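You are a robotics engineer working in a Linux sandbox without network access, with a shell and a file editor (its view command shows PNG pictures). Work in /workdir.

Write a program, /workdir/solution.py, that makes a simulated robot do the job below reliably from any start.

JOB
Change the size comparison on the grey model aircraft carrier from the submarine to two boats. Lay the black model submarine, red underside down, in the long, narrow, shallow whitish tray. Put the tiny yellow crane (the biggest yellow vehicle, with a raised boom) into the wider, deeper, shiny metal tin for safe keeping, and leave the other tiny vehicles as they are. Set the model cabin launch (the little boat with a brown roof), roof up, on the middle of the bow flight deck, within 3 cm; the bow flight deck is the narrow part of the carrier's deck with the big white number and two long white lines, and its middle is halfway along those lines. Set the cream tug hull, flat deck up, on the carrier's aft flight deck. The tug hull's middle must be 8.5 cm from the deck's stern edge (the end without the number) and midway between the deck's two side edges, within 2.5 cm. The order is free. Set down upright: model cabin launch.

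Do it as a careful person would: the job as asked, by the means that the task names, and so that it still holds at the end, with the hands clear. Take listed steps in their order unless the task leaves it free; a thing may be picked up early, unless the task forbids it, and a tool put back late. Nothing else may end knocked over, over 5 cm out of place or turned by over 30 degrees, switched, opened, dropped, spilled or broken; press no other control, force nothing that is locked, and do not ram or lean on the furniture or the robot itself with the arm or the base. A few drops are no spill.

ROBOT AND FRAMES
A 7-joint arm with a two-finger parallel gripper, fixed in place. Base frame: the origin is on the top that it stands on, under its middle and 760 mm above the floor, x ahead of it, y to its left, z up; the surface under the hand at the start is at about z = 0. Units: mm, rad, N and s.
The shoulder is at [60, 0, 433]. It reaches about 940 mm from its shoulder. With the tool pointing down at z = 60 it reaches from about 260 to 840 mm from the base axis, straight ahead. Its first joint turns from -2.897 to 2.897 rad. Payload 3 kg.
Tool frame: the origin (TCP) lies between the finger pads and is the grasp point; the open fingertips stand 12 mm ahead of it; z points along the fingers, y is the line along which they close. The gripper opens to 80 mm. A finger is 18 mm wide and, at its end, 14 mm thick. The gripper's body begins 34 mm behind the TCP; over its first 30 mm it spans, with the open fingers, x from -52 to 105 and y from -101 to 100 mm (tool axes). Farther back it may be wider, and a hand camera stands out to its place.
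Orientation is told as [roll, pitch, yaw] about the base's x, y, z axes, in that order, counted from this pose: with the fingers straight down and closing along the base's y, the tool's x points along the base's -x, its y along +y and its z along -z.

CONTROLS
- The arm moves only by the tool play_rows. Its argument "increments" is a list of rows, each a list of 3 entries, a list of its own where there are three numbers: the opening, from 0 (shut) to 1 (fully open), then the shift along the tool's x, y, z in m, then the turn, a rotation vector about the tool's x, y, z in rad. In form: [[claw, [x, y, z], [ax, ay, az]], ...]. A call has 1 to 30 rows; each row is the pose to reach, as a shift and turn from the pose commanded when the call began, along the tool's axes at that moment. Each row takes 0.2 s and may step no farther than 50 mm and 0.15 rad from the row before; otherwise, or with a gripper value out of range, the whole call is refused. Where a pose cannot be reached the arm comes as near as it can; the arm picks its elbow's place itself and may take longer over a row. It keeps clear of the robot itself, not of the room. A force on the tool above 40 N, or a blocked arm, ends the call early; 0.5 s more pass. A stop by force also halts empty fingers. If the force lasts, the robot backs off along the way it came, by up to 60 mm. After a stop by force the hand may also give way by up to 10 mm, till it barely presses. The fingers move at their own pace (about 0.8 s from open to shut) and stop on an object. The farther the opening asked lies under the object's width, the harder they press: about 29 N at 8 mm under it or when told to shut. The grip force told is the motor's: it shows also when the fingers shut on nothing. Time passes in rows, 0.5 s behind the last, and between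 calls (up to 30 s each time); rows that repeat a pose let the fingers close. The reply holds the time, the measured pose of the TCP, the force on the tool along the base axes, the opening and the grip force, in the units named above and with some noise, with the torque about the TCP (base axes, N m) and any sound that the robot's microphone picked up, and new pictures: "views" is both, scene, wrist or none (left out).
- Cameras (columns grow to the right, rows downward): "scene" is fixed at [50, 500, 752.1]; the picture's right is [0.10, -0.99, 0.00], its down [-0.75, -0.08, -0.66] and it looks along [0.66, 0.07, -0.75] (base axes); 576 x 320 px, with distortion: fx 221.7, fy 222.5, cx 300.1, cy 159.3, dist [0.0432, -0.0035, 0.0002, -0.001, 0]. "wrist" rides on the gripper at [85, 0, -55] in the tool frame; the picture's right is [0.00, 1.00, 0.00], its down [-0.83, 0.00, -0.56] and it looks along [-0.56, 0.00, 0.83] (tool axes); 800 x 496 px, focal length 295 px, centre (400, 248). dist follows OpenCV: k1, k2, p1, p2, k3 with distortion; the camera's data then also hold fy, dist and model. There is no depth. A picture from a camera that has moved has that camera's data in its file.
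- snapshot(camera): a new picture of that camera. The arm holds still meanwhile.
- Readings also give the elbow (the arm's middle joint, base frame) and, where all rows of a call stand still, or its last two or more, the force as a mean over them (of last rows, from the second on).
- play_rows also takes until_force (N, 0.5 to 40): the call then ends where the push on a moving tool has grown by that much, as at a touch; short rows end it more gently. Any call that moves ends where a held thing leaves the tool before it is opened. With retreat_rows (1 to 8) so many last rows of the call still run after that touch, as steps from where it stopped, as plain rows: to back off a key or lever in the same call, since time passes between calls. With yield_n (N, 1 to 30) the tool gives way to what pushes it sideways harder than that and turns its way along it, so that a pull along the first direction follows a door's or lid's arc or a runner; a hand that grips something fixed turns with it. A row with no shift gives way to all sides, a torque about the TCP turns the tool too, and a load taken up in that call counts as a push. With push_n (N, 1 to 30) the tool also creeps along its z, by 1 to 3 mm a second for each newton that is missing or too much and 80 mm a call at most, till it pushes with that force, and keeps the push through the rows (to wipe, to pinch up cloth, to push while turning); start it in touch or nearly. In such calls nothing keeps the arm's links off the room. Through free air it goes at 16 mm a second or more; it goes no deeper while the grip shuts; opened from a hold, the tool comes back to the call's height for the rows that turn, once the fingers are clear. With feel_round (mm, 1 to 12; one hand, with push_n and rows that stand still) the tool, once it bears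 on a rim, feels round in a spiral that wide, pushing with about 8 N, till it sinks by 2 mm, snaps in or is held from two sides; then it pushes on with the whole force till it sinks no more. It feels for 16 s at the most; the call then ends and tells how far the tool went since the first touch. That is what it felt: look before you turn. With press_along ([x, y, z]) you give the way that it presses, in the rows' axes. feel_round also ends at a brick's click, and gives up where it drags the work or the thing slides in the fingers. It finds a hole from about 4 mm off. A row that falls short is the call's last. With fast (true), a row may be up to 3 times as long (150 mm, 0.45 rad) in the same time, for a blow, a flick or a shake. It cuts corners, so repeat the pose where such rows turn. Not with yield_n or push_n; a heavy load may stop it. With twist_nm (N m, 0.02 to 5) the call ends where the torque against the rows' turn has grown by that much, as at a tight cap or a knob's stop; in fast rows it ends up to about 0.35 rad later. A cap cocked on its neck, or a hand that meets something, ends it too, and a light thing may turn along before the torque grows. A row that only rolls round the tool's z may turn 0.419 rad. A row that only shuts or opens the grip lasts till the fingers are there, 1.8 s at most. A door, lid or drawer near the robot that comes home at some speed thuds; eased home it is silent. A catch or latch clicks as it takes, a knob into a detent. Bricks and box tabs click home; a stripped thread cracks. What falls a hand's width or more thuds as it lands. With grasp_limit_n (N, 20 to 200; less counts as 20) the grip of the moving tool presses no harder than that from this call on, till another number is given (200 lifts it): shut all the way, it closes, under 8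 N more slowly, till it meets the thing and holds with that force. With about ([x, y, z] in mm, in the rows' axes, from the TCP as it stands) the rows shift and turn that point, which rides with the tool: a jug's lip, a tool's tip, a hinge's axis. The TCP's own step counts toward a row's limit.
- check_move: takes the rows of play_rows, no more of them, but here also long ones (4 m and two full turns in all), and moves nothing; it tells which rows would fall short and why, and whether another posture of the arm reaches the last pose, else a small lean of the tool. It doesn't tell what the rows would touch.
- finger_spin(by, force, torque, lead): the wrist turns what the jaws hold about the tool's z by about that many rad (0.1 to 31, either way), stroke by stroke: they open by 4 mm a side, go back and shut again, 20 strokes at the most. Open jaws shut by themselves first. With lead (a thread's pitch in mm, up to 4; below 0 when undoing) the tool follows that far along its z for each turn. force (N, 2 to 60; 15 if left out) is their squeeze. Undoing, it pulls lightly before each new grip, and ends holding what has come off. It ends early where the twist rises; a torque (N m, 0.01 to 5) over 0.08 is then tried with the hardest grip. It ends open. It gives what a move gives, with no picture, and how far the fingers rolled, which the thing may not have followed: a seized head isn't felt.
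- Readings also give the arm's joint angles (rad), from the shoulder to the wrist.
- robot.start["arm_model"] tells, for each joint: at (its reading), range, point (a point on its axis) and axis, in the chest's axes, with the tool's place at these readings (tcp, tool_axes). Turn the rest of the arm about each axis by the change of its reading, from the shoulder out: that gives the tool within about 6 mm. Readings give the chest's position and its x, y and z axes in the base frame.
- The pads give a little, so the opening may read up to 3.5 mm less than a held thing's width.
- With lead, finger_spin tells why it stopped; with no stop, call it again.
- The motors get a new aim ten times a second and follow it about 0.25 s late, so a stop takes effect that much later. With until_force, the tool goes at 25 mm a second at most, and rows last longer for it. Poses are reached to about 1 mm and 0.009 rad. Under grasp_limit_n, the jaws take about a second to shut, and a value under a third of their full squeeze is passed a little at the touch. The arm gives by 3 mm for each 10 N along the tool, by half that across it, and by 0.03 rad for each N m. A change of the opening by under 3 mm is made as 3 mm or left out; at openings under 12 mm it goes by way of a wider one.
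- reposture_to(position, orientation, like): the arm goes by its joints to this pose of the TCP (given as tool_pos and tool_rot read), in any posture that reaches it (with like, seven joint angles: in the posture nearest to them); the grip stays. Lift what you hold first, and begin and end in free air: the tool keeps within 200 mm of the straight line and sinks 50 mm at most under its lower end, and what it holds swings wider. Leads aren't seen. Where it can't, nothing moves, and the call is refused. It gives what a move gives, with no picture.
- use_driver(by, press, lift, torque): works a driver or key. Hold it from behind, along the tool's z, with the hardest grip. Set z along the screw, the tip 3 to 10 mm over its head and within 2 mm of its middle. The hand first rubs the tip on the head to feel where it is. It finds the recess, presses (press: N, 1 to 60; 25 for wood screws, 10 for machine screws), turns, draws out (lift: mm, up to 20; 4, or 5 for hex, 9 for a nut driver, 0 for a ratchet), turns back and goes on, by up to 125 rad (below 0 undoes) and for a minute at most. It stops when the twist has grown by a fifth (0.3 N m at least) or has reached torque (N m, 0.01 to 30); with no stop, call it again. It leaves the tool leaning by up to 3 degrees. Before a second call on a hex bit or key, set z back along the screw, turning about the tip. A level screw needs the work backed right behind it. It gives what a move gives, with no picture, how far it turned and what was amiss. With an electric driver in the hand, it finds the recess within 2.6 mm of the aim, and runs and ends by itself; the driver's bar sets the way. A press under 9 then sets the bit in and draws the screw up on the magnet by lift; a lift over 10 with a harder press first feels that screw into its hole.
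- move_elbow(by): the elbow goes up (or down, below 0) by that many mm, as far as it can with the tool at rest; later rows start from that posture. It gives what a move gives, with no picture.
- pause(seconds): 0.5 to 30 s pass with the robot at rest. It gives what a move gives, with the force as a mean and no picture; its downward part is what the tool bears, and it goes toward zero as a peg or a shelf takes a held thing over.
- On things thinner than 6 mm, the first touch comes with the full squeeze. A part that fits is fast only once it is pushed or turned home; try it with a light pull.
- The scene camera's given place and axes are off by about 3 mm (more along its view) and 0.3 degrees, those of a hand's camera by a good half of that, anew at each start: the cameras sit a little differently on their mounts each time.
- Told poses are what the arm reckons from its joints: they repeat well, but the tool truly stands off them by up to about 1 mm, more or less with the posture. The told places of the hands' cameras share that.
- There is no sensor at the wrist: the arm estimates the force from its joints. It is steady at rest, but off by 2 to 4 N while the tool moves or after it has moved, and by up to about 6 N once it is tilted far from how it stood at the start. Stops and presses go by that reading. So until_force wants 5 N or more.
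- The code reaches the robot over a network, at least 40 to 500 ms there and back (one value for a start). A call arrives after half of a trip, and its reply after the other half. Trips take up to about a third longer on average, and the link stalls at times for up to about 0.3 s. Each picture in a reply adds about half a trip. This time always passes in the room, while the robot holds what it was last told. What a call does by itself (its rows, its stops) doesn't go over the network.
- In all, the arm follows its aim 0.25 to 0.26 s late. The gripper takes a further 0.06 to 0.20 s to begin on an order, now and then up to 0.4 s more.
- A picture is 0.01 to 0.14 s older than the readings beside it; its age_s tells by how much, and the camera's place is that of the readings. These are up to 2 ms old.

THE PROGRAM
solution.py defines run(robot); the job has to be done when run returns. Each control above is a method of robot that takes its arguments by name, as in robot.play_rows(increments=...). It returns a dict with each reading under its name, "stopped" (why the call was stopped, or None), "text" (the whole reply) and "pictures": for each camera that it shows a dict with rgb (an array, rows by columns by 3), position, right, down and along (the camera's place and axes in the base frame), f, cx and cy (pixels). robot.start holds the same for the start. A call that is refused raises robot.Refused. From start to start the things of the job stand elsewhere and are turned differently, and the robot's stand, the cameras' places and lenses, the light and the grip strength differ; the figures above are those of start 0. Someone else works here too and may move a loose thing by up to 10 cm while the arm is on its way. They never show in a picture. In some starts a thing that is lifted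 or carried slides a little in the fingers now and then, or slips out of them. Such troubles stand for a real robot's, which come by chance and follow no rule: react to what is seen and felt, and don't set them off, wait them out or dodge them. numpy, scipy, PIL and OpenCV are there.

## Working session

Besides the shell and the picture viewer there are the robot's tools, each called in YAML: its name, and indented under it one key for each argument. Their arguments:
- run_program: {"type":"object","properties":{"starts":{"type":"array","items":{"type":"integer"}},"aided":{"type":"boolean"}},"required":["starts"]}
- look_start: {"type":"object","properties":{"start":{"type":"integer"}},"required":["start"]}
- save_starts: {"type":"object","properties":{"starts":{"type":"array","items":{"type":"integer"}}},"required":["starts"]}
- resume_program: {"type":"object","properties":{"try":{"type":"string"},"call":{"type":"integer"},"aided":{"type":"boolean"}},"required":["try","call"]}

Start 0 reads:
clock: 0.0
tool_pos: [484.4, -21.6, 261.0]
tool_rot: [0.0, 0.002, 0.0]
ft_force: [0.0, 0.0, 0.0]
moment: [0.0, 0.0, 0.0]
gripper_width: 80.0
grip_force: 0.1
joint angles: [0.703, -0.07, -0.766, 2.642, -0.093, 0.552, 0.016]
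elbow: [125.9, -19.8, 752.1]
chest position: [0.2, 0.1, 433.1]
chest axes: [[1.0, 0.0, 0.0], [0.0, 1.0, 0.0], [0.0, 0.0, 1.0]]
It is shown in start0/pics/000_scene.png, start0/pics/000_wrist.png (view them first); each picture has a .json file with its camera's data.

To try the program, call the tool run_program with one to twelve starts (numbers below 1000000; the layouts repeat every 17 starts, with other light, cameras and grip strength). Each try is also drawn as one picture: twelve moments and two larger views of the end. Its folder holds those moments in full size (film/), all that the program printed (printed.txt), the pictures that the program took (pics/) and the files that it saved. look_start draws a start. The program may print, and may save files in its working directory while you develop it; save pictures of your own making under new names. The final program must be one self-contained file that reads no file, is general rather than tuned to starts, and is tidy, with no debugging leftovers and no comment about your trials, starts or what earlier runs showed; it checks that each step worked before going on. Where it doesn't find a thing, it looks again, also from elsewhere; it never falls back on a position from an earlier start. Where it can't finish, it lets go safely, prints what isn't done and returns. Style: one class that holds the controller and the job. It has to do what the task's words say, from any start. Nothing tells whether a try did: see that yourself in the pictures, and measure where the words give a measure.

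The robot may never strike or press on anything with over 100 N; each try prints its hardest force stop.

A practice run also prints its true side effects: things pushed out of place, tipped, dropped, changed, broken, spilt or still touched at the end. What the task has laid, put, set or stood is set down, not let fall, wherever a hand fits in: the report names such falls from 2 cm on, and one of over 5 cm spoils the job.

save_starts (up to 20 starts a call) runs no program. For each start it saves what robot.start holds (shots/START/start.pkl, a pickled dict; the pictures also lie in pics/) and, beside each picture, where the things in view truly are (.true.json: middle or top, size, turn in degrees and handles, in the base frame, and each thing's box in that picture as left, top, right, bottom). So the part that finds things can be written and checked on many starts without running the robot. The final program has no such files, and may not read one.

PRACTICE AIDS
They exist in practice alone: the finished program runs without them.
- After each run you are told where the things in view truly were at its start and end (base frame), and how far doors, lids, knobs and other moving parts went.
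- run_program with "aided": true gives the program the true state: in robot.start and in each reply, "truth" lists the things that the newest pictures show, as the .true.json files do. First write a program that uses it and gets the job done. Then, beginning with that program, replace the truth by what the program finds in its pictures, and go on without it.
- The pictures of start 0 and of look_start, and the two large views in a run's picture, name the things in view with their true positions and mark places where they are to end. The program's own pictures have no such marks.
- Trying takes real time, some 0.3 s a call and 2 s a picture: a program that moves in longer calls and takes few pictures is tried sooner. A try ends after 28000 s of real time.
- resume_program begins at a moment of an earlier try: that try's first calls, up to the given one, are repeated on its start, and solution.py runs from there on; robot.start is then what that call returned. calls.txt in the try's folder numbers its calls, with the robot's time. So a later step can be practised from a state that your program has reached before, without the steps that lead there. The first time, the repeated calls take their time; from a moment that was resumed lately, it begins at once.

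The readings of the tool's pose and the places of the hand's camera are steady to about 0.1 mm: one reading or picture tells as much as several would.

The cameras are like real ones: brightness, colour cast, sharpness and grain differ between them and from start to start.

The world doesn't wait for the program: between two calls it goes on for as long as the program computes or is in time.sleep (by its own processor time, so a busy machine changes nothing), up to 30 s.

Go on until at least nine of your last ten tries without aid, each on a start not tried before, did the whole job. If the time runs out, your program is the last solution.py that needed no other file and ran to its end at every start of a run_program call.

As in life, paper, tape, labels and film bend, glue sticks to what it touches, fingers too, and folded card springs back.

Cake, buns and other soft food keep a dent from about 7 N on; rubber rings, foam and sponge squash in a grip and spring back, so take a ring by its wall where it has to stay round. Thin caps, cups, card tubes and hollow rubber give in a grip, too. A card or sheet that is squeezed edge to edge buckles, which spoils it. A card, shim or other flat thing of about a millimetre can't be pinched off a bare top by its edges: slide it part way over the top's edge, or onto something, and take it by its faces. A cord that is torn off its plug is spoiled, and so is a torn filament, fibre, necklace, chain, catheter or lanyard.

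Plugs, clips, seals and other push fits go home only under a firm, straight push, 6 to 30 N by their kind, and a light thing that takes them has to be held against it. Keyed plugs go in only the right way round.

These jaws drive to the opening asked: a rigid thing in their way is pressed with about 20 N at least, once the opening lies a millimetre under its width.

```bash
cd /workdir; ls -laR . | head -50; cat start0/pics/*.json; nproc; free -g; python3 -c "import cv2, numpy, scipy; print(cv2.__version__, numpy.__version__, scipy.__version__)"; pip list 2>/dev/null
```

```text
.:
total 16
drwxr-xr-x  4 agent agent 4096 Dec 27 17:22 .
drwxr-xr-x 22 root  root  4096 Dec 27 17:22 ..
drwxr-xr-x  2 agent agent 4096 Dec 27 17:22 pics
drwxr-xr-x  3 agent agent 4096 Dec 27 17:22 start0

./pics:
total 8
drwxr-xr-x 2 agent agent 4096 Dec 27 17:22 .
drwxr-xr-x 4 agent agent 4096 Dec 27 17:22 ..

./start0:
total 12
drwxr-xr-x 3 agent agent 4096 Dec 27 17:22 .
drwxr-xr-x 4 agent agent 4096 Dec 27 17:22 ..
drwxr-xr-x 2 agent agent 4096 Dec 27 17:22 pics

./start0/pics:
total 784
drwxr-xr-x 2 agent agent   4096 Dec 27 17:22 .
drwxr-xr-x 3 agent agent   4096 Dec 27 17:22 ..
-rw-r--r-- 1 agent agent    272 Jan  1  1970 000_scene.json
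-rw-r--r-- 1 agent agent 255986 Jan  1  1970 000_scene.png
-rw-r--r-- 1 agent agent    191 Jan  1  1970 000_wrist.json
-rw-r--r-- 1 agent agent 527869 Jan  1  1970 000_wrist.png
{"position": [50.0, 500.0, 752.1], "right": [0.1025, -0.9947, 0.0], "down": [-0.7453, -0.0768, -0.6623], "along": [0.6588, 0.0679, -0.7492], "f": 221.7, "cx": 300.1, "cy": 159.3, "fy": 222.5, "dist": [0.0432, -0.0035, 0.0002, -0.001, 0], "model": "radial", "age_s": 0.039}{"position": [399.7, -21.4, 316.1], "right": [0.0011, 1.0, 0.0003], "down": [0.827, -0.0011, 0.5622], "along": [0.5622, -0.0004, -0.827], "f": 294.9, "cx": 400.0, "cy": 248.0, "age_s": 0.046}2
               total        used        free      shared  buff/cache   available
Mem:               3           0           3           0           0           3
Swap:              0           0           0
4.12.0 2.3.5 1.16.1
```

View /workdir/start0/pics/000_scene.png

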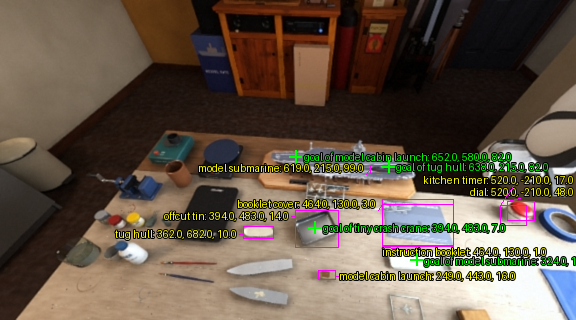

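View /workdir/start0/pics/000_wrist.png

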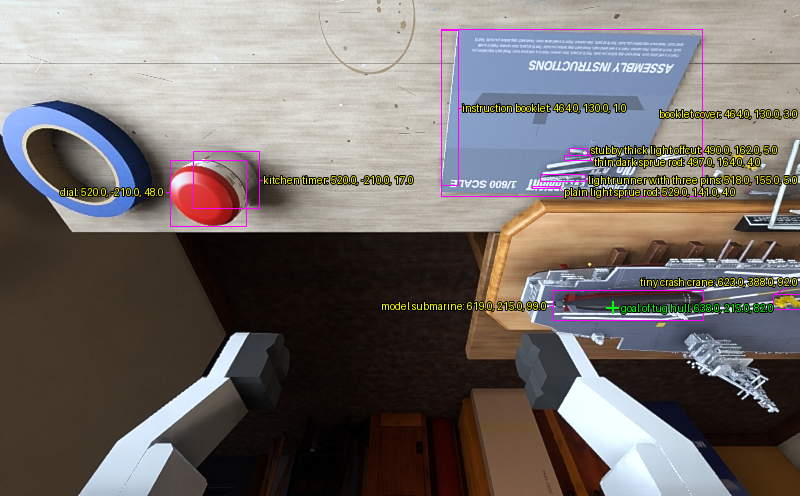

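save_starts:
  starts: [0,1,2,3,4,5,6,7,8,9,10,11,12,13,14,15,16]

```text
shots/0: start.pkl, pics/000_scene.true.json, pics/000_wrist.true.json
shots/1: start.pkl, pics/000_scene.true.json, pics/000_wrist.true.json
shots/2: start.pkl, pics/000_scene.true.json, pics/000_wrist.true.json
shots/3: start.pkl, pics/000_scene.true.json, pics/000_wrist.true.json
shots/4: start.pkl, pics/000_scene.true.json, pics/000_wrist.true.json
shots/5: start.pkl, pics/000_scene.true.json, pics/000_wrist.true.json
shots/6: start.pkl, pics/000_scene.true.json, pics/000_wrist.true.json
shots/7: start.pkl, pics/000_scene.true.json, pics/000_wrist.true.json
shots/8: start.pkl, pics/000_scene.true.json, pics/000_wrist.true.json
shots/9: start.pkl, pics/000_scene.true.json, pics/000_wrist.true.json
shots/10: start.pkl, pics/000_scene.true.json, pics/000_wrist.true.json
shots/11: start.pkl, pics/000_scene.true.json, pics/000_wrist.true.json
shots/12: start.pkl, pics/000_scene.true.json, pics/000_wrist.true.json
shots/13: start.pkl, pics/000_scene.true.json, pics/000_wrist.true.json
shots/14: start.pkl, pics/000_scene.true.json, pics/000_wrist.true.json
shots/15: start.pkl, pics/000_scene.true.json, pics/000_wrist.true.json
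shots/16: start.pkl, pics/000_scene.true.json, pics/000_wrist.true.json
```

```bash
cd /workdir; ls -R shots/0; cat shots/0/pics/000_scene.true.json; echo; cat shots/0/pics/000_wrist.true.json; python3 -c "
import pickle
d=pickle.load(open('shots/0/start.pkl','rb'))
for k,v in d.items():
    if k=='pictures':
        for c,p in v.items(): print(c,{kk:(vv if kk!='rgb' else vv.shape) for kk,vv in p.items()})
    else: print(k,repr(v))
"
```

```text
shots/0:
pics
start.pkl

shots/0/pics:
000_scene.json
000_scene.png
000_scene.true.json
000_wrist.json
000_wrist.png
000_wrist.true.json
{"time_s": 0.0, "things": [{"name": "model submarine", "centre": [619.0, 215.0, 99.0], "size": [150.0, 24.0, 34.0], "yaw": -87.0, "tilt": 0, "foot_top_z": [82.0, 116.0], "box": [370, 165, 411, 173]}, {"name": "weighing tray", "top": [324.0, 156.0, 1.0], "size": [172.0, 48.0], "yaw": -86.0}, {"name": "tiny crash crane", "centre": [623.0, 388.0, 92.0], "size": [17.0, 13.0, 21.0], "yaw": -90.0, "tilt": 0, "foot_top_z": [82.0, 103.0]}, {"name": "offcut tin", "centre": [394.0, 483.0, 14.0], "size": [130.0, 90.0, 28.0], "yaw": -64.0, "tilt": 0, "foot_top_z": [0.0, 28.0], "box": [295, 210, 338, 247]}, {"name": "model cabin launch", "centre": [249.0, 443.0, 16.0], "size": [53.0, 20.0, 31.0], "yaw": -90.0, "tilt": 0, "foot_top_z": [0.0, 31.0], "box": [318, 270, 335, 279]}, {"name": "bow flight deck", "top": [652.0, 580.0, 82.0], "size": [120.0, 44.0], "yaw": -90.0}, {"name": "tug hull", "centre": [362.0, 682.0, 10.0], "size": [100.0, 36.0, 20.0], "yaw": -85.0, "tilt": 0, "foot_top_z": [0.0, 20.0], "box": [243, 226, 273, 238]}, {"name": "aft flight deck", "top": [638.0, 215.0, 82.0], "size": [170.0, 60.0], "yaw": -90.0}, {"name": "dial", "centre": [520.0, -210.0, 48.0], "moves": "turns", "axis": [0.0,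 0.0, -1.0], "pivot": [520.0, -210.0, 39.0], "now": 0.0, "shut_open": [0.0, 355.0], "box": [507, 201, 534, 220]}, {"name": "booklet cover", "centre": [464.0, 130.0, 3.0], "moves": "turns", "axis": [-1.0, 0.02, 0.0], "pivot": [466.0, 235.0, 3.0], "now": -0.0, "shut_open": [0.0, 180.0], "box": [382, 199, 453, 245]}, {"name": "instruction booklet", "centre": [464.0, 130.0, 1.0], "size": [210.0, 148.0, 2.0], "yaw": -91.0, "tilt": 0, "foot_top_z": [0.0, 2.0], "box": [382, 204, 453, 246]}, {"name": "plain light sprue rod", "centre": [529.0, 141.0, 4.0], "size": [31.0, 3.0, 3.0], "yaw": -90.0, "tilt": 0, "foot_top_z": [3.0, 6.0]}, {"name": "kitchen timer", "centre": [520.0, -210.0, 17.0], "size": [62.0, 62.0, 34.0], "yaw": -90.0, "tilt": 0, "foot_top_z": [0.0, 35.0], "box": [500, 205, 526, 225]}, {"name": "light runner with three pins", "centre": [518.0, 155.0, 5.0], "size": [47.0, 8.0, 4.0], "yaw": -90.0, "tilt": 0, "foot_top_z": [3.0, 7.0]}, {"name": "stubby thick light offcut", "centre": [490.0, 162.0, 5.0], "size": [18.0, 6.0, 4.0], "yaw": -90.0, "tilt": 0, "foot_top_z": [3.0, 7.0]}, {"name": "thin dark sprue rod", "centre": [497.0, 164.0, 4.0], "size": [25.0, 4.0, 2.0], "yaw": -87.0, "tilt": 0, "foot_top_z": [3.0, 5.0]}]}
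{"time_s": 0.0, "things": [{"name": "model submarine", "centre": [619.0, 215.0, 99.0], "size": [150.0, 24.0, 34.0], "yaw": -87.0, "tilt": 0, "foot_top_z": [82.0, 116.0], "box": [553, 290, 703, 320]}, {"name": "weighing tray", "top": [324.0, 156.0, 1.0], "size": [172.0, 48.0], "yaw": -86.0}, {"name": "tiny crash crane", "centre": [623.0, 388.0, 92.0], "size": [17.0, 13.0, 21.0], "yaw": -90.0, "tilt": 0, "foot_top_z": [82.0, 103.0], "box": [773, 294, 800, 309]}, {"name": "offcut tin", "centre": [394.0, 483.0, 14.0], "size": [130.0, 90.0, 28.0], "yaw": -64.0, "tilt": 0, "foot_top_z": [0.0, 28.0]}, {"name": "model cabin launch", "centre": [249.0, 443.0, 16.0], "size": [53.0, 20.0, 31.0], "yaw": -90.0, "tilt": 0, "foot_top_z": [0.0, 31.0]}, {"name": "bow flight deck", "top": [652.0, 580.0, 82.0], "size": [120.0, 44.0], "yaw": -90.0}, {"name": "tug hull", "centre": [362.0, 682.0, 10.0], "size": [100.0, 36.0, 20.0], "yaw": -85.0, "tilt": 0, "foot_top_z": [0.0, 20.0]}, {"name": "aft flight deck", "top": [638.0, 215.0, 82.0], "size": [170.0, 60.0], "yaw": -90.0}, {"name": "dial", "centre": [520.0, -210.0, 48.0], "moves": "turns", "axis": [0.0, 0.0, -1.0], "pivot": [520.0, -210.0, 39.0], "now": 0.0, "shut_open": [0.0, 355.0], "box": [170, 160, 246, 226]}, {"name": "booklet cover", "centre": [464.0, 130.0, 3.0], "moves": "turns", "axis": [-1.0, 0.02, 0.0], "pivot": [466.0, 235.0, 3.0], "now": -0.0, "shut_open": [0.0, 180.0], "box": [441, 29, 702, 196]}, {"name": "instruction booklet", "centre": [464.0, 130.0, 1.0], "size": [210.0, 148.0, 2.0], "yaw": -91.0, "tilt": 0, "foot_top_z": [0.0, 2.0], "box": [441, 30, 458, 185]}, {"name": "plain light sprue rod", "centre": [529.0, 141.0, 4.0], "size": [31.0, 3.0, 3.0], "yaw": -90.0, "tilt": 0, "foot_top_z": [3.0, 6.0], "box": [532, 186, 560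, 188]}, {"name": "kitchen timer", "centre": [520.0, -210.0, 17.0], "size": [62.0, 62.0, 34.0], "yaw": -90.0, "tilt": 0, "foot_top_z": [0.0, 35.0], "box": [193, 151, 259, 208]}, {"name": "light runner with three pins", "centre": [518.0, 155.0, 5.0], "size": [47.0, 8.0, 4.0], "yaw": -90.0, "tilt": 0, "foot_top_z": [3.0, 7.0], "box": [540, 174, 585, 181]}, {"name": "stubby thick light offcut", "centre": [490.0, 162.0, 5.0], "size": [18.0, 6.0, 4.0], "yaw": -90.0, "tilt": 0, "foot_top_z": [3.0, 7.0], "box": [569, 148, 587, 155]}, {"name": "thin dark sprue rod", "centre": [497.0, 164.0, 4.0], "size": [25.0, 4.0, 2.0], "yaw": -87.0, "tilt": 0, "foot_top_z": [3.0, 5.0], "box": [564, 155, 590, 160]}]}stopped None
text 'clock: 0.0\ntool_pos: [484.4, -21.6, 261.0]\ntool_rot: [0.0, 0.002, 0.0]\nft_force: [0.0, 0.0, 0.0]\nmoment: [0.0, 0.0, 0.0]\ngripper_width: 80.0\ngrip_force: 0.1\njoint angles: [0.703, -0.07, -0.766, 2.642, -0.093, 0.552, 0.016]\nelbow: [125.9, -19.8, 752.1]\nchest position: [0.2, 0.1, 433.1]\nchest axes: [[1.0, 0.0, 0.0], [0.0, 1.0, 0.0], [0.0, 0.0, 1.0]]'
clock 0.0
tool_pos [484.4, -21.6, 261.0]
tool_rot [0.0, 0.002, 0.0]
ft_force [0.0, 0.0, 0.0]
moment [0.0, 0.0, 0.0]
gripper_width 80.0
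grip_force 0.1
joint angles [0.703, -0.07, -0.766, 2.642, -0.093, 0.552, 0.016]
elbow [125.9, -19.8, 752.1]
chest position [0.2, 0.1, 433.1]
chest axes [[1.0, 0.0, 0.0], [0.0, 1.0, 0.0], [0.0, 0.0, 1.0]]
scene {'position': array([ 50. , 500. , 752.1]), 'right': array([ 0.1025, -0.9947,  0.    ]), 'down': array([-0.7453, -0.0768, -0.6623]), 'along': array([ 0.6588,  0.0679, -0.7492]), 'f': 221.7, 'cx': 300.1, 'cy': 159.3, 'fy': 222.5, 'dist': array([ 0.0432, -0.0035,  0.0002, -0.001 ,  0.    ]), 'model': 'radial', 'age_s': 0.039, 'rgb': (320, 576, 3)}
wrist {'position': array([399.7, -21.4, 316.1]), 'right': array([1.1e-03, 1.0e+00, 3.0e-04]), 'down': array([ 0.827 , -0.0011,  0.5622]), 'along': array([ 5.622e-01, -4.000e-04, -8.270e-01]), 'f': 294.9, 'cx': 400.0, 'cy': 248.0, 'age_s': 0.046, 'rgb': (496, 800, 3)}
arm_model {'at': [0.70302, -0.06946, -0.7669, 2.6426, -0.09215, 0.55187, 0.01571], 'range': [[-2.86234, 2.86234], [-1.72788, 1.72788], [-2.86234, 2.86234], [0.10472, 3.03687], [-2.86234, 2.86234], [-0.57596, 3.12414], [-3.64774, 2.07694]], 'point': [[60.0, 0.0, 0.0], [60.0, 0.0, 0.0], [43.3, -14.2, 315.3], [125.5, -19.5, 319.4], [396.6, -22.9, 35.2], [396.6, -22.9, 35.2], [484.5, -21.5, -71.9]], 'axis': [[0.0, 0.0, 1.0], [-0.6465, 0.7629, 0.0], [-0.0529, -0.0448, 0.9976], [0.0627, 0.9969, 0.0481], [0.5234, 0.0082, -0.852], [-0.0157, 0.9999, 0.0], [-0.001, 0.0, -1.0]], 'slides': [False, False, False, False, False, False, False], 'tcp': [484.4, -21.5, -171.9], 'tool_axes': [[-1.0, 0.0, 0.001], [0.0, 1.0, 0.0], [-0.001, 0.0, -1.0]]}
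```

```bash
cd /workdir; python3 -c "
import json,pickle
for s in range(17):
    t=json.load(open(f'shots/{s}/pics/000_scene.true.json'))['things']
    d=pickle.load(open(f'shots/{s}/start.pkl','rb'))
    print(s,d['tool_pos'],d['tool_rot'],d['scene']['position'],d['scene']['along'],d['scene']['f'],d['scene']['rgb'].shape,d['wrist']['f'],d['wrist']['rgb'].shape, d['wrist'].get('dist'))
    for x in t:
        if x['name'] in ('model submarine','weighing tray','tiny crash crane','offcut tin','model cabin launch','bow flight deck','tug hull','aft flight deck'):
            print('    ',x['name'],x.get('centre',x.get('top')),x['size'],x['yaw'],x.get('tilt'),x.get('foot_top_z'))
    print('    others:',[x['name'] for x in t][8:])
"
python3 -c "
from PIL import Image
ims=[Image.open(f'/workdir/shots/{s}/pics/000_scene.png') for s in range(17)]
for k in range(3):
    M=Image.new('RGB',(1728,1440))
    for i,im in enumerate(ims[k*6:k*6+6]):
        M.paste(im.resize((864,480),Image.LANCZOS),((i%2)*864,(i//2)*480))
    M.save(f'/tmp/m{k}.png')
"
```

```text
Traceback (most recent call last):
  File "<string>", line 6, in <module>
    print(s,d['tool_pos'],d['tool_rot'],d['scene']['position'],d['scene']['along'],d['scene']['f'],d['scene']['rgb'].shape,d['wrist']['f'],d['wrist']['rgb'].shape, d['wrist'].get('dist'))
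                                        ~^^^^^^^^^
KeyError: 'scene'
```

View /tmp/m0.png

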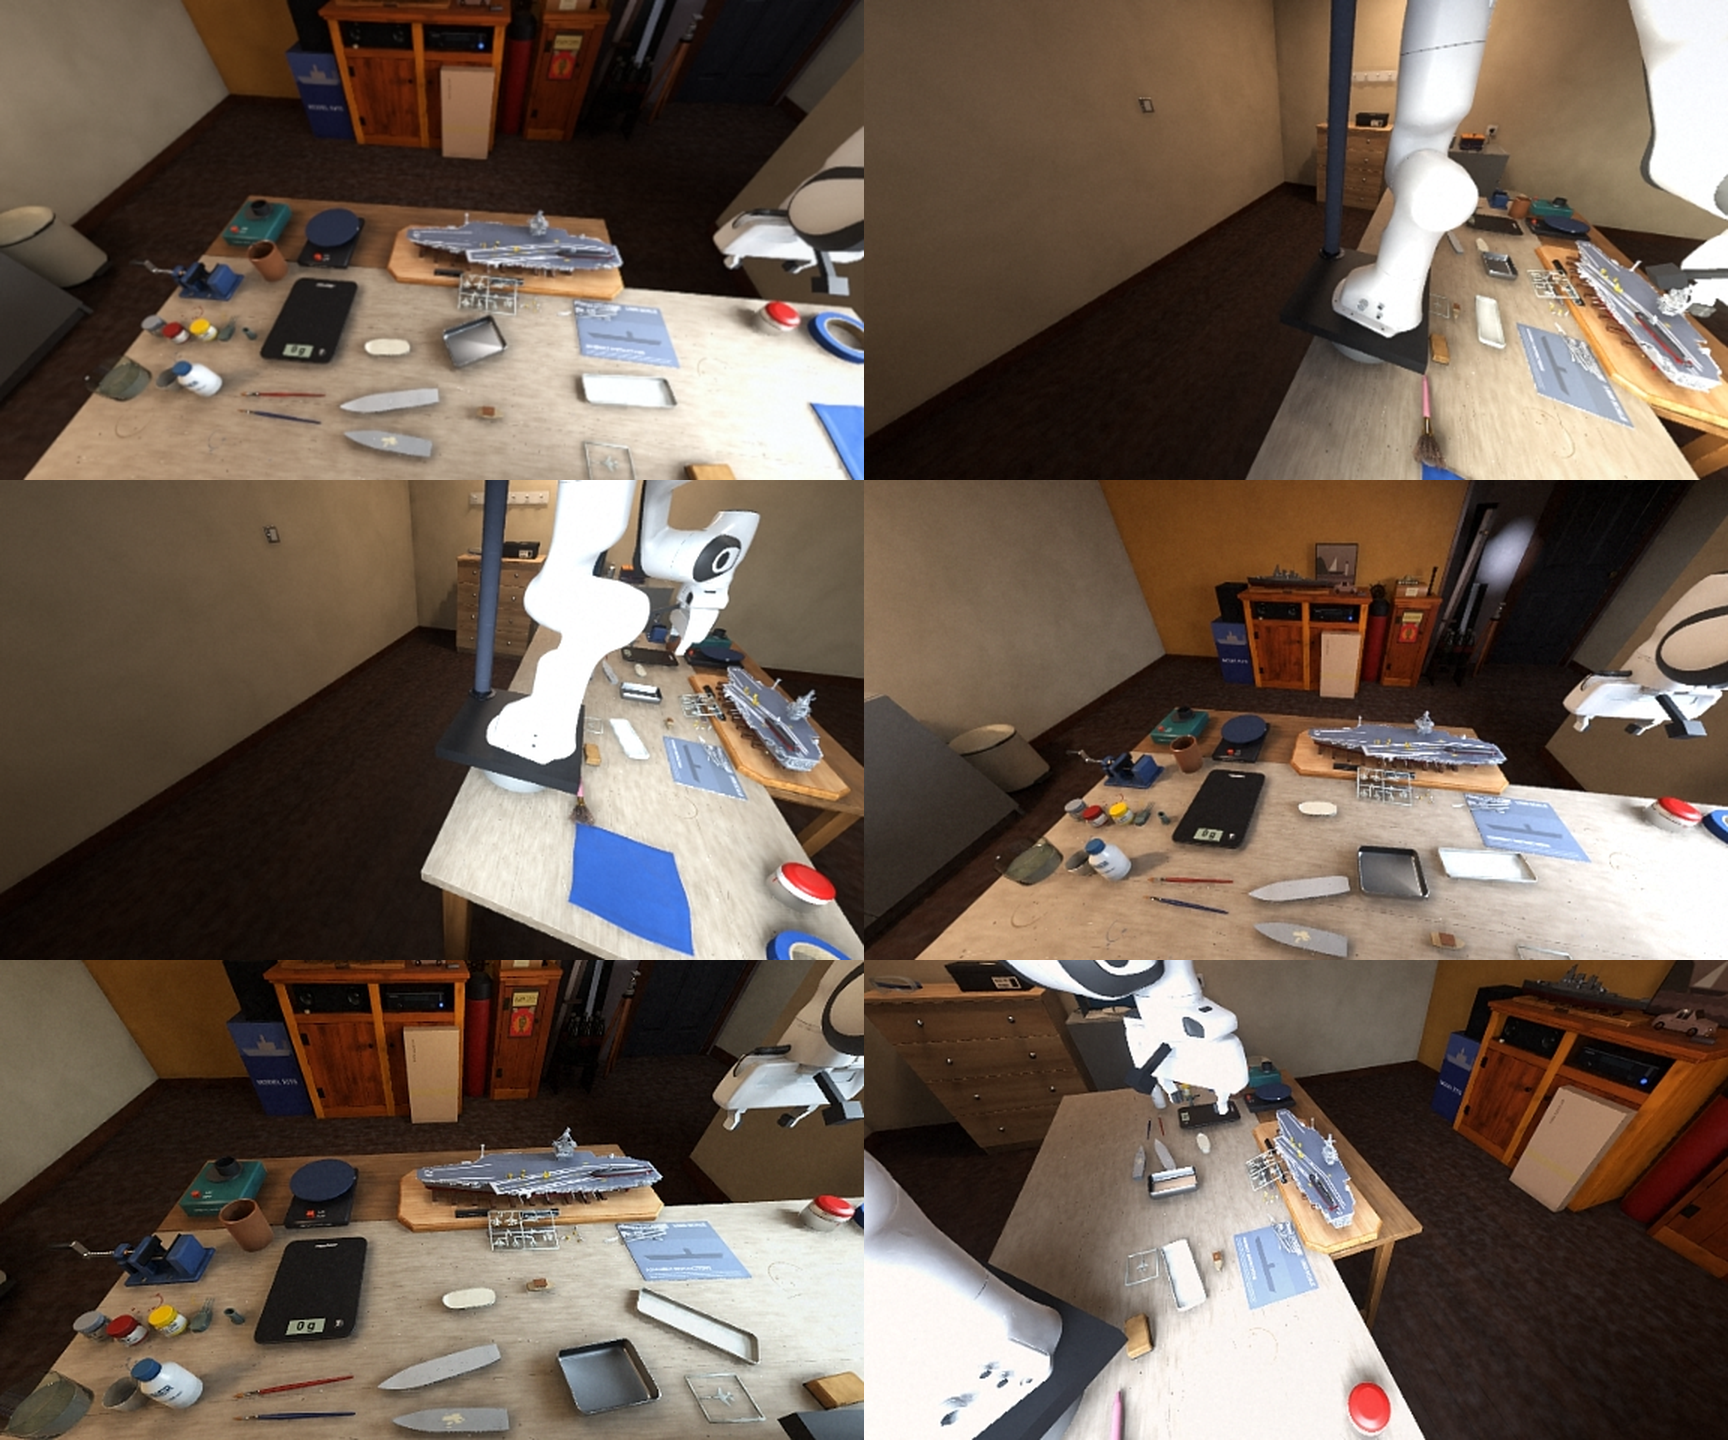

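```bash
cd /workdir; python3 -c "
import json,pickle
for s in range(17):
    t=json.load(open(f'shots/{s}/pics/000_scene.true.json'))['things']
    d=pickle.load(open(f'shots/{s}/start.pkl','rb'));p=d['pictures']
    print(s,d['tool_pos'],d['tool_rot'],p['scene']['position'],p['scene']['f'],p['scene']['rgb'].shape,p['wrist']['f'],p['wrist']['rgb'].shape, p['wrist'].get('dist'),p['wrist']['position'],p['wrist']['along'],d['chest position'])
    for x in t:
        if x['name'] in ('model submarine','weighing tray','tiny crash crane','offcut tin','model cabin launch','bow flight deck','tug hull','aft flight deck'):
            print('    ',x['name'],x.get('centre',x.get('top')),x['size'] if s<2 else '',x['yaw'],x.get('tilt'),x.get('foot_top_z'))
"

```

```text
0 [484.4, -21.6, 261.0] [0.0, 0.002, 0.0] [ 50.  500.  752.1] 221.7 (320, 576, 3) 294.9 (496, 800, 3) None [399.7 -21.4 316.1] [ 5.622e-01 -4.000e-04 -8.270e-01] [0.2, 0.1, 433.1]
     model submarine [619.0, 215.0, 99.0] [150.0, 24.0, 34.0] -87.0 0 [82.0, 116.0]
     weighing tray [324.0, 156.0, 1.0] [172.0, 48.0] -86.0 None None
     tiny crash crane [623.0, 388.0, 92.0] [17.0, 13.0, 21.0] -90.0 0 [82.0, 103.0]
     offcut tin [394.0, 483.0, 14.0] [130.0, 90.0, 28.0] -64.0 0 [0.0, 28.0]
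     model cabin launch [249.0, 443.0, 16.0] [53.0, 20.0, 31.0] -90.0 0 [0.0, 31.0]
     bow flight deck [652.0, 580.0, 82.0] [120.0, 44.0] -90.0 None None
     tug hull [362.0, 682.0, 10.0] [100.0, 36.0, 20.0] -85.0 0 [0.0, 20.0]
     aft flight deck [638.0, 215.0, 82.0] [170.0, 60.0] -90.0 None None
1 [489.3, -40.5, 284.3] [0.0, 0.0, 0.0] [  50.  -500.   592.2] 166.8 (320, 576, 3) 294.9 (496, 800, 3) None [404.3 -40.7 339.3] [ 0.5622 -0.001  -0.8269] [0.0, -0.2, 433.1]
     model submarine [619.0, 165.0, 99.0] [150.0, 24.0, 34.0] -87.0 0 [82.0, 116.0]
     weighing tray [320.0, 162.0, 1.0] [172.0, 48.0] 87.0 None None
     tiny crash crane [623.0, 338.0, 92.0] [17.0, 13.0, 21.0] -90.0 0 [82.0, 103.0]
     offcut tin [389.0, 455.0, 14.0] [130.0, 90.0, 28.0] -88.0 0 [0.0, 28.0]
     model cabin launch [238.0, 159.0, 16.0] [53.0, 20.0, 31.0] -90.0 0 [0.0, 31.0]
     bow flight deck [652.0, 530.0, 82.0] [120.0, 44.0] -90.0 None None
     tug hull [355.0, 587.0, 10.0] [100.0, 36.0, 20.0] -85.0 0 [0.0, 20.0]
     aft flight deck [638.0, 165.0, 82.0] [170.0, 60.0] -90.0 None None
2 [329.3, 310.4, 284.6] [0.0, 0.0, 0.0] [  50.  -650.   592.1] 198.6 (320, 576, 3) 294.9 (496, 800, 3) None [243.9 310.5 339.9] [ 0.5626 -0.0021 -0.8268] [-0.1, -0.1, 432.8]
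     model submarine [619.0, 265.0, 99.0]  -87.0 0 [82.0, 116.0]
     weighing tray [290.0, 229.0, 1.0]  105.0 None None
     tiny crash crane [623.0, 438.0, 92.0]  -90.0 0 [82.0, 103.0]
     offcut tin [350.0, 530.0, 14.0]  0.0 0 [0.0, 28.0]
     model cabin launch [418.0, 354.0, 16.0]  -90.0 0 [0.0, 31.0]
     bow flight deck [652.0, 630.0, 82.0]  -90.0 None None
     tug hull [372.0, 746.0, 10.0]  -85.0 0 [0.0, 20.0]
     aft flight deck [638.0, 265.0, 82.0]  -90.0 None None
     weighing tray [290.0, 229.0, 7.0]  105.0 0 [0.0, 14.0]
3 [555.2, 73.3, 248.4] [0.0, -0.002, 0.002] [ 50.  650.  592.1] 166.8 (320, 576, 3) 294.9 (496, 800, 3) None [469.9  72.9 303.4] [ 0.5629 -0.0023 -0.8265] [0.0, -0.1, 433.1]
     model submarine [619.0, 265.0, 99.0]  -87.0 0 [82.0, 116.0]
     weighing tray [347.0, 310.0, 1.0]  95.0 None None
     tiny crash crane [623.0, 438.0, 92.0]  -90.0 0 [82.0, 103.0]
     offcut tin [303.0, 516.0, 14.0]  -87.0 0 [0.0, 28.0]
     model cabin launch [206.0, 429.0, 16.0]  -90.0 0 [0.0, 31.0]
     bow flight deck [652.0, 630.0, 82.0]  -90.0 None None
     tug hull [434.0, 683.0, 10.0]  -85.0 0 [0.0, 20.0]
     aft flight deck [638.0, 265.0, 82.0]  -90.0 None None
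4 [536.7, 74.1, 266.6] [0.0, 0.0, 0.0] [ 50.  650.  592.2] 224.0 (320, 576, 3) 294.9 (496, 800, 3) None [451.9  74.1 321.6] [ 5.613e-01 -1.000e-04 -8.276e-01] [0.0, 0.0, 432.9]
     model submarine [619.0, 215.0, 99.0]  -87.0 0 [82.0, 116.0]
     weighing tray [301.0, 200.0, 1.0]  -125.0 None None
     tiny crash crane [623.0, 388.0, 92.0]  -90.0 0 [82.0, 103.0]
     offcut tin [223.0, 393.0, 14.0]  97.0 0 [0.0, 28.0]
     model cabin launch [389.0, 447.0, 16.0]  -90.0 0 [0.0, 31.0]
     bow flight deck [652.0, 580.0, 82.0]  -90.0 None None
     tug hull [369.0, 591.0, 10.0]  -85.0 0 [0.0, 20.0]
     aft flight deck [638.0, 215.0, 82.0]  -90.0 None None
5 [447.1, -106.7, 348.4] [0.0, 0.002, 0.002] [  50.  -500.   592.2] 209.2 (320, 576, 3) 294.9 (496, 800, 3) None [ 362.3 -107.   403.6] [ 0.5618  0.0014 -0.8272] [-0.1, 0.0, 433.0]
     model submarine [590.0, -286.0, 99.0]  -132.0 0 [82.0, 116.0]
     weighing tray [310.0, -75.0, 1.0]  54.0 None None
     tiny crash crane [716.0, -166.0, 92.0]  -135.0 0 [82.0, 103.0]
     offcut tin [537.0, 152.0, 14.0]  -45.0 0 [0.0, 28.0]
     model cabin launch [363.0, -128.0, 16.0]  -135.0 0 [0.0, 31.0]
     bow flight deck [871.0, -51.0, 82.0]  -135.0 None None
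     tug hull [748.0, 218.0, 10.0]  -130.0 0 [0.0, 20.0]
     aft flight deck [603.0, -299.0, 82.0]  -135.0 None None
6 [559.4, 27.2, 254.7] [0.0, 0.0, 0.0] [  50.  -650.   592.2] 202.6 (320, 576, 3) 294.9 (496, 800, 3) None [474.3  27.  309.8] [ 0.5628 -0.0014 -0.8265] [-0.0, 0.0, 432.9]
     model submarine [619.0, 265.0, 99.0]  -87.0 0 [82.0, 116.0]
     weighing tray [310.0, 200.0, 1.0]  -90.0 None None
     offcut tin [343.0, 457.0, 14.0]  -110.0 0 [0.0, 28.0]
     bow flight deck [652.0, 630.0, 82.0]  -90.0 None None
     tug hull [371.0, 650.0, 10.0]  -85.0 0 [0.0, 20.0]
     aft flight deck [638.0, 265.0, 82.0]  -90.0 None None
7 [476.5, 294.2, 332.5] [0.0, 0.0, 0.0] [ 50.  650.  592.2] 241.2 (320, 576, 3) 294.9 (496, 800, 3) None [390.8 294.5 387.5] [ 0.5631  0.0018 -0.8264] [0.0, 0.2, 433.1]
     model submarine [619.0, 215.0, 99.0]  -87.0 0 [82.0, 116.0]
     weighing tray [290.0, 170.0, 1.0]  -88.0 None None
     tiny crash crane [623.0, 388.0, 92.0]  -90.0 0 [82.0, 103.0]
     offcut tin [207.0, 454.0, 14.0]  -82.0 0 [0.0, 28.0]
     model cabin launch [456.0, 281.0, 16.0]  -90.0 0 [0.0, 31.0]
     bow flight deck [652.0, 580.0, 82.0]  -90.0 None None
     tug hull [401.0, 545.0, 10.0]  -85.0 0 [0.0, 20.0]
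     aft flight deck [638.0, 215.0, 82.0]  -90.0 None None
8 [529.8, 82.3, 329.8] [0.0, 0.0, 0.0] [  50.  -500.   752.1] 248.8 (320, 576, 3) 294.9 (496, 800, 3) None [444.7  82.6 384.9] [ 0.5618  0.0011 -0.8273] [0.1, 0.1, 433.1]
     model submarine [625.0, -250.0, 99.0]  -132.0 0 [82.0, 116.0]
     weighing tray [402.0, -52.0, 1.0]  62.0 None None
     tiny crash crane [751.0, -131.0, 92.0]  -135.0 0 [82.0, 103.0]
     offcut tin [668.0, 141.0, 14.0]  -60.0 0 [0.0, 28.0]
     model cabin launch [587.0, -20.0, 16.0]  -135.0 0 [0.0, 31.0]
     bow flight deck [907.0, -15.0, 82.0]  -135.0 None None
     tug hull [798.0, 268.0, 10.0]  -130.0 0 [0.0, 20.0]
     aft flight deck [639.0, -264.0, 82.0]  -135.0 None None
     weighing tray [402.0, -52.0, 7.0]  62.0 0 [0.0, 14.0]
9 [516.3, 216.3, 325.6] [0.0, 0.0, 0.0] [220.  500.  592.1] 166.8 (320, 576, 3) 294.9 (496, 800, 3) None [430.6 216.8 380.5] [ 5.625e-01  5.000e-04 -8.268e-01] [-0.0, 0.0, 432.9]
     model submarine [619.0, 265.0, 99.0]  -87.0 0 [82.0, 116.0]
     weighing tray [265.0, 287.0, 1.0]  -90.0 None None
     tiny crash crane [623.0, 438.0, 92.0]  -90.0 0 [82.0, 103.0]
     offcut tin [376.0, 374.0, 14.0]  -63.0 0 [0.0, 28.0]
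     model cabin launch [456.0, 505.0, 16.0]  -90.0 0 [0.0, 31.0]
     bow flight deck [652.0, 630.0, 82.0]  -90.0 None None
     tug hull [384.0, 697.0, 10.0]  -85.0 0 [0.0, 20.0]
     aft flight deck [638.0, 265.0, 82.0]  -90.0 None None
10 [262.6, 389.6, 244.9] [0.0, 0.0, 0.002] [ 400.  -500.   752.1] 205.3 (320, 576, 3) 294.9 (496, 800, 3) None [177.1 389.4 299.9] [ 0.5608 -0.0015 -0.8279] [-0.1, -0.1, 433.0]
     model submarine [619.0, 265.0, 99.0]  -87.0 0 [82.0, 116.0]
     weighing tray [317.0, 205.0, 1.0]  83.0 None None
     tiny crash crane [623.0, 438.0, 92.0]  -90.0 0 [82.0, 103.0]
     offcut tin [253.0, 411.0, 14.0]  100.0 0 [0.0, 28.0]
     model cabin launch [216.0, 546.0, 16.0]  -90.0 0 [0.0, 31.0]
     bow flight deck [652.0, 630.0, 82.0]  -90.0 None None
     tug hull [331.0, 642.0, 10.0]  -85.0 0 [0.0, 20.0]
     aft flight deck [638.0, 265.0, 82.0]  -90.0 None None
     weighing tray [317.0, 205.0, 7.0]  83.0 0 [0.0, 14.0]
11 [314.4, 309.0, 306.5] [0.002, 0.0, -0.004] [400.  650.  592.2] 200.1 (320, 576, 3) 294.9 (496, 800, 3) None [229.5 309.6 361.4] [ 0.5635 -0.0009 -0.8261] [0.1, 0.1, 432.8]
     model submarine [619.0, 215.0, 99.0]  -87.0 0 [82.0, 116.0]
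     weighing tray [326.0, 235.0, 1.0]  90.0 None None
     tiny crash crane [623.0, 388.0, 92.0]  -90.0 0 [82.0, 103.0]
     offcut tin [389.0, 461.0, 14.0]  -12.0 0 [0.0, 28.0]
     model cabin launch [429.0, 291.0, 16.0]  -90.0 0 [0.0, 31.0]
     bow flight deck [652.0, 580.0, 82.0]  -90.0 None None
     tug hull [427.0, 704.0, 10.0]  -85.0 0 [0.0, 20.0]
     aft flight deck [638.0, 215.0, 82.0]  -90.0 None None
     weighing tray [326.0, 235.0, 7.0]  90.0 0 [0.0, 14.0]
12 [176.2, 494.6, 333.0] [0.0, 0.0, -0.002] [ 400.  -500.   752.2] 199.2 (320, 576, 3) 294.9 (496, 800, 3) None [ 90.7 495.  388. ] [ 0.563  -0.0012 -0.8265] [-0.1, -0.1, 432.9]
     model submarine [619.0, 215.0, 99.0]  -87.0 0 [82.0, 116.0]
     weighing tray [310.0, 150.0, 1.0]  -90.0 None None
     tiny crash crane [623.0, 388.0, 92.0]  -90.0 0 [82.0, 103.0]
     offcut tin [387.0, 528.0, 14.0]  -8.0 0 [0.0, 28.0]
     model cabin launch [215.0, 434.0, 16.0]  -90.0 0 [0.0, 31.0]
     bow flight deck [652.0, 580.0, 82.0]  -90.0 None None
     tug hull [366.0, 684.0, 10.0]  -85.0 0 [0.0, 20.0]
     aft flight deck [638.0, 215.0, 82.0]  -90.0 None None
13 [483.5, -37.2, 305.3] [0.0, 0.002, 0.002] [ 50.  650.  592.2] 213.6 (320, 576, 3) 294.9 (496, 800, 3) None [398.6 -36.9 360.2] [ 0.561   0.0018 -0.8278] [0.0, 0.0, 433.1]
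     model submarine [555.0, -321.0, 99.0]  -132.0 0 [82.0, 116.0]
     weighing tray [328.0, -99.0, 1.0]  49.0 None None
     tiny crash crane [680.0, -201.0, 92.0]  -135.0 0 [82.0, 103.0]
     offcut tin [486.0, 96.0, 14.0]  -31.0 0 [0.0, 28.0]
     model cabin launch [482.0, -81.0, 16.0]  -135.0 0 [0.0, 31.0]
     bow flight deck [836.0, -86.0, 82.0]  -135.0 None None
     tug hull [730.0, 159.0, 10.0]  -130.0 0 [0.0, 20.0]
     aft flight deck [568.0, -334.0, 82.0]  -135.0 None None
     weighing tray [328.0, -99.0, 7.0]  49.0 0 [0.0, 14.0]
14 [559.8, -7.6, 243.5] [0.0, 0.0, 0.0] [220.  650.  592.1] 197.8 (320, 576, 3) 294.9 (496, 800, 3) None [474.4  -7.6 298.5] [ 0.5628 -0.0012 -0.8267] [-0.0, -0.1, 432.9]
     model submarine [619.0, 215.0, 99.0]  -87.0 0 [82.0, 116.0]
     weighing tray [301.0, 212.0, 1.0]  61.0 None None
     offcut tin [248.0, 403.0, 14.0]  11.0 0 [0.0, 28.0]
     model cabin launch [441.0, 495.0, 16.0]  -90.0 0 [0.0, 31.0]
     bow flight deck [652.0, 580.0, 82.0]  -90.0 None None
     tug hull [447.0, 625.0, 10.0]  -85.0 0 [0.0, 20.0]
     aft flight deck [638.0, 215.0, 82.0]  -90.0 None None
15 [433.3, 41.3, 324.5] [0.0, 0.0, 0.0] [ 50.  500.  592.1] 231.1 (320, 576, 3) 294.9 (496, 800, 3) None [348.1  40.9 379.6] [ 0.5627  0.001  -0.8266] [0.2, 0.0, 432.9]
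     model submarine [619.0, 215.0, 99.0]  -87.0 0 [82.0, 116.0]
     weighing tray [272.0, 226.0, 1.0]  94.0 None None
     tiny crash crane [623.0, 388.0, 92.0]  -90.0 0 [82.0, 103.0]
     offcut tin [306.0, 446.0, 14.0]  174.0 0 [0.0, 28.0]
     model cabin launch [215.0, 326.0, 16.0]  -90.0 0 [0.0, 31.0]
     bow flight deck [652.0, 580.0, 82.0]  -90.0 None None
     tug hull [377.0, 697.0, 10.0]  -85.0 0 [0.0, 20.0]
     aft flight deck [638.0, 215.0, 82.0]  -90.0 None None
16 [495.9, -23.0, 257.9] [0.0, 0.0, -0.002] [220.  500.  752.2] 262.6 (320, 576, 3) 294.9 (496, 800, 3) None [411.  -23.2 313.1] [ 0.5636 -0.0009 -0.8261] [0.0, 0.1, 432.8]
     model submarine [619.0, 265.0, 99.0]  -87.0 0 [82.0, 116.0]
     weighing tray [306.0, 257.0, 1.0]  -81.0 None None
     tiny crash crane [623.0, 438.0, 92.0]  -90.0 0 [82.0, 103.0]
     offcut tin [364.0, 475.0, 14.0]  -169.0 0 [0.0, 28.0]
     model cabin launch [373.0, 262.0, 16.0]  -90.0 0 [0.0, 31.0]
     bow flight deck [652.0, 630.0, 82.0]  -90.0 None None
     tug hull [373.0, 752.0, 10.0]  -85.0 0 [0.0, 20.0]
     aft flight deck [638.0, 265.0, 82.0]  -90.0 None None
```

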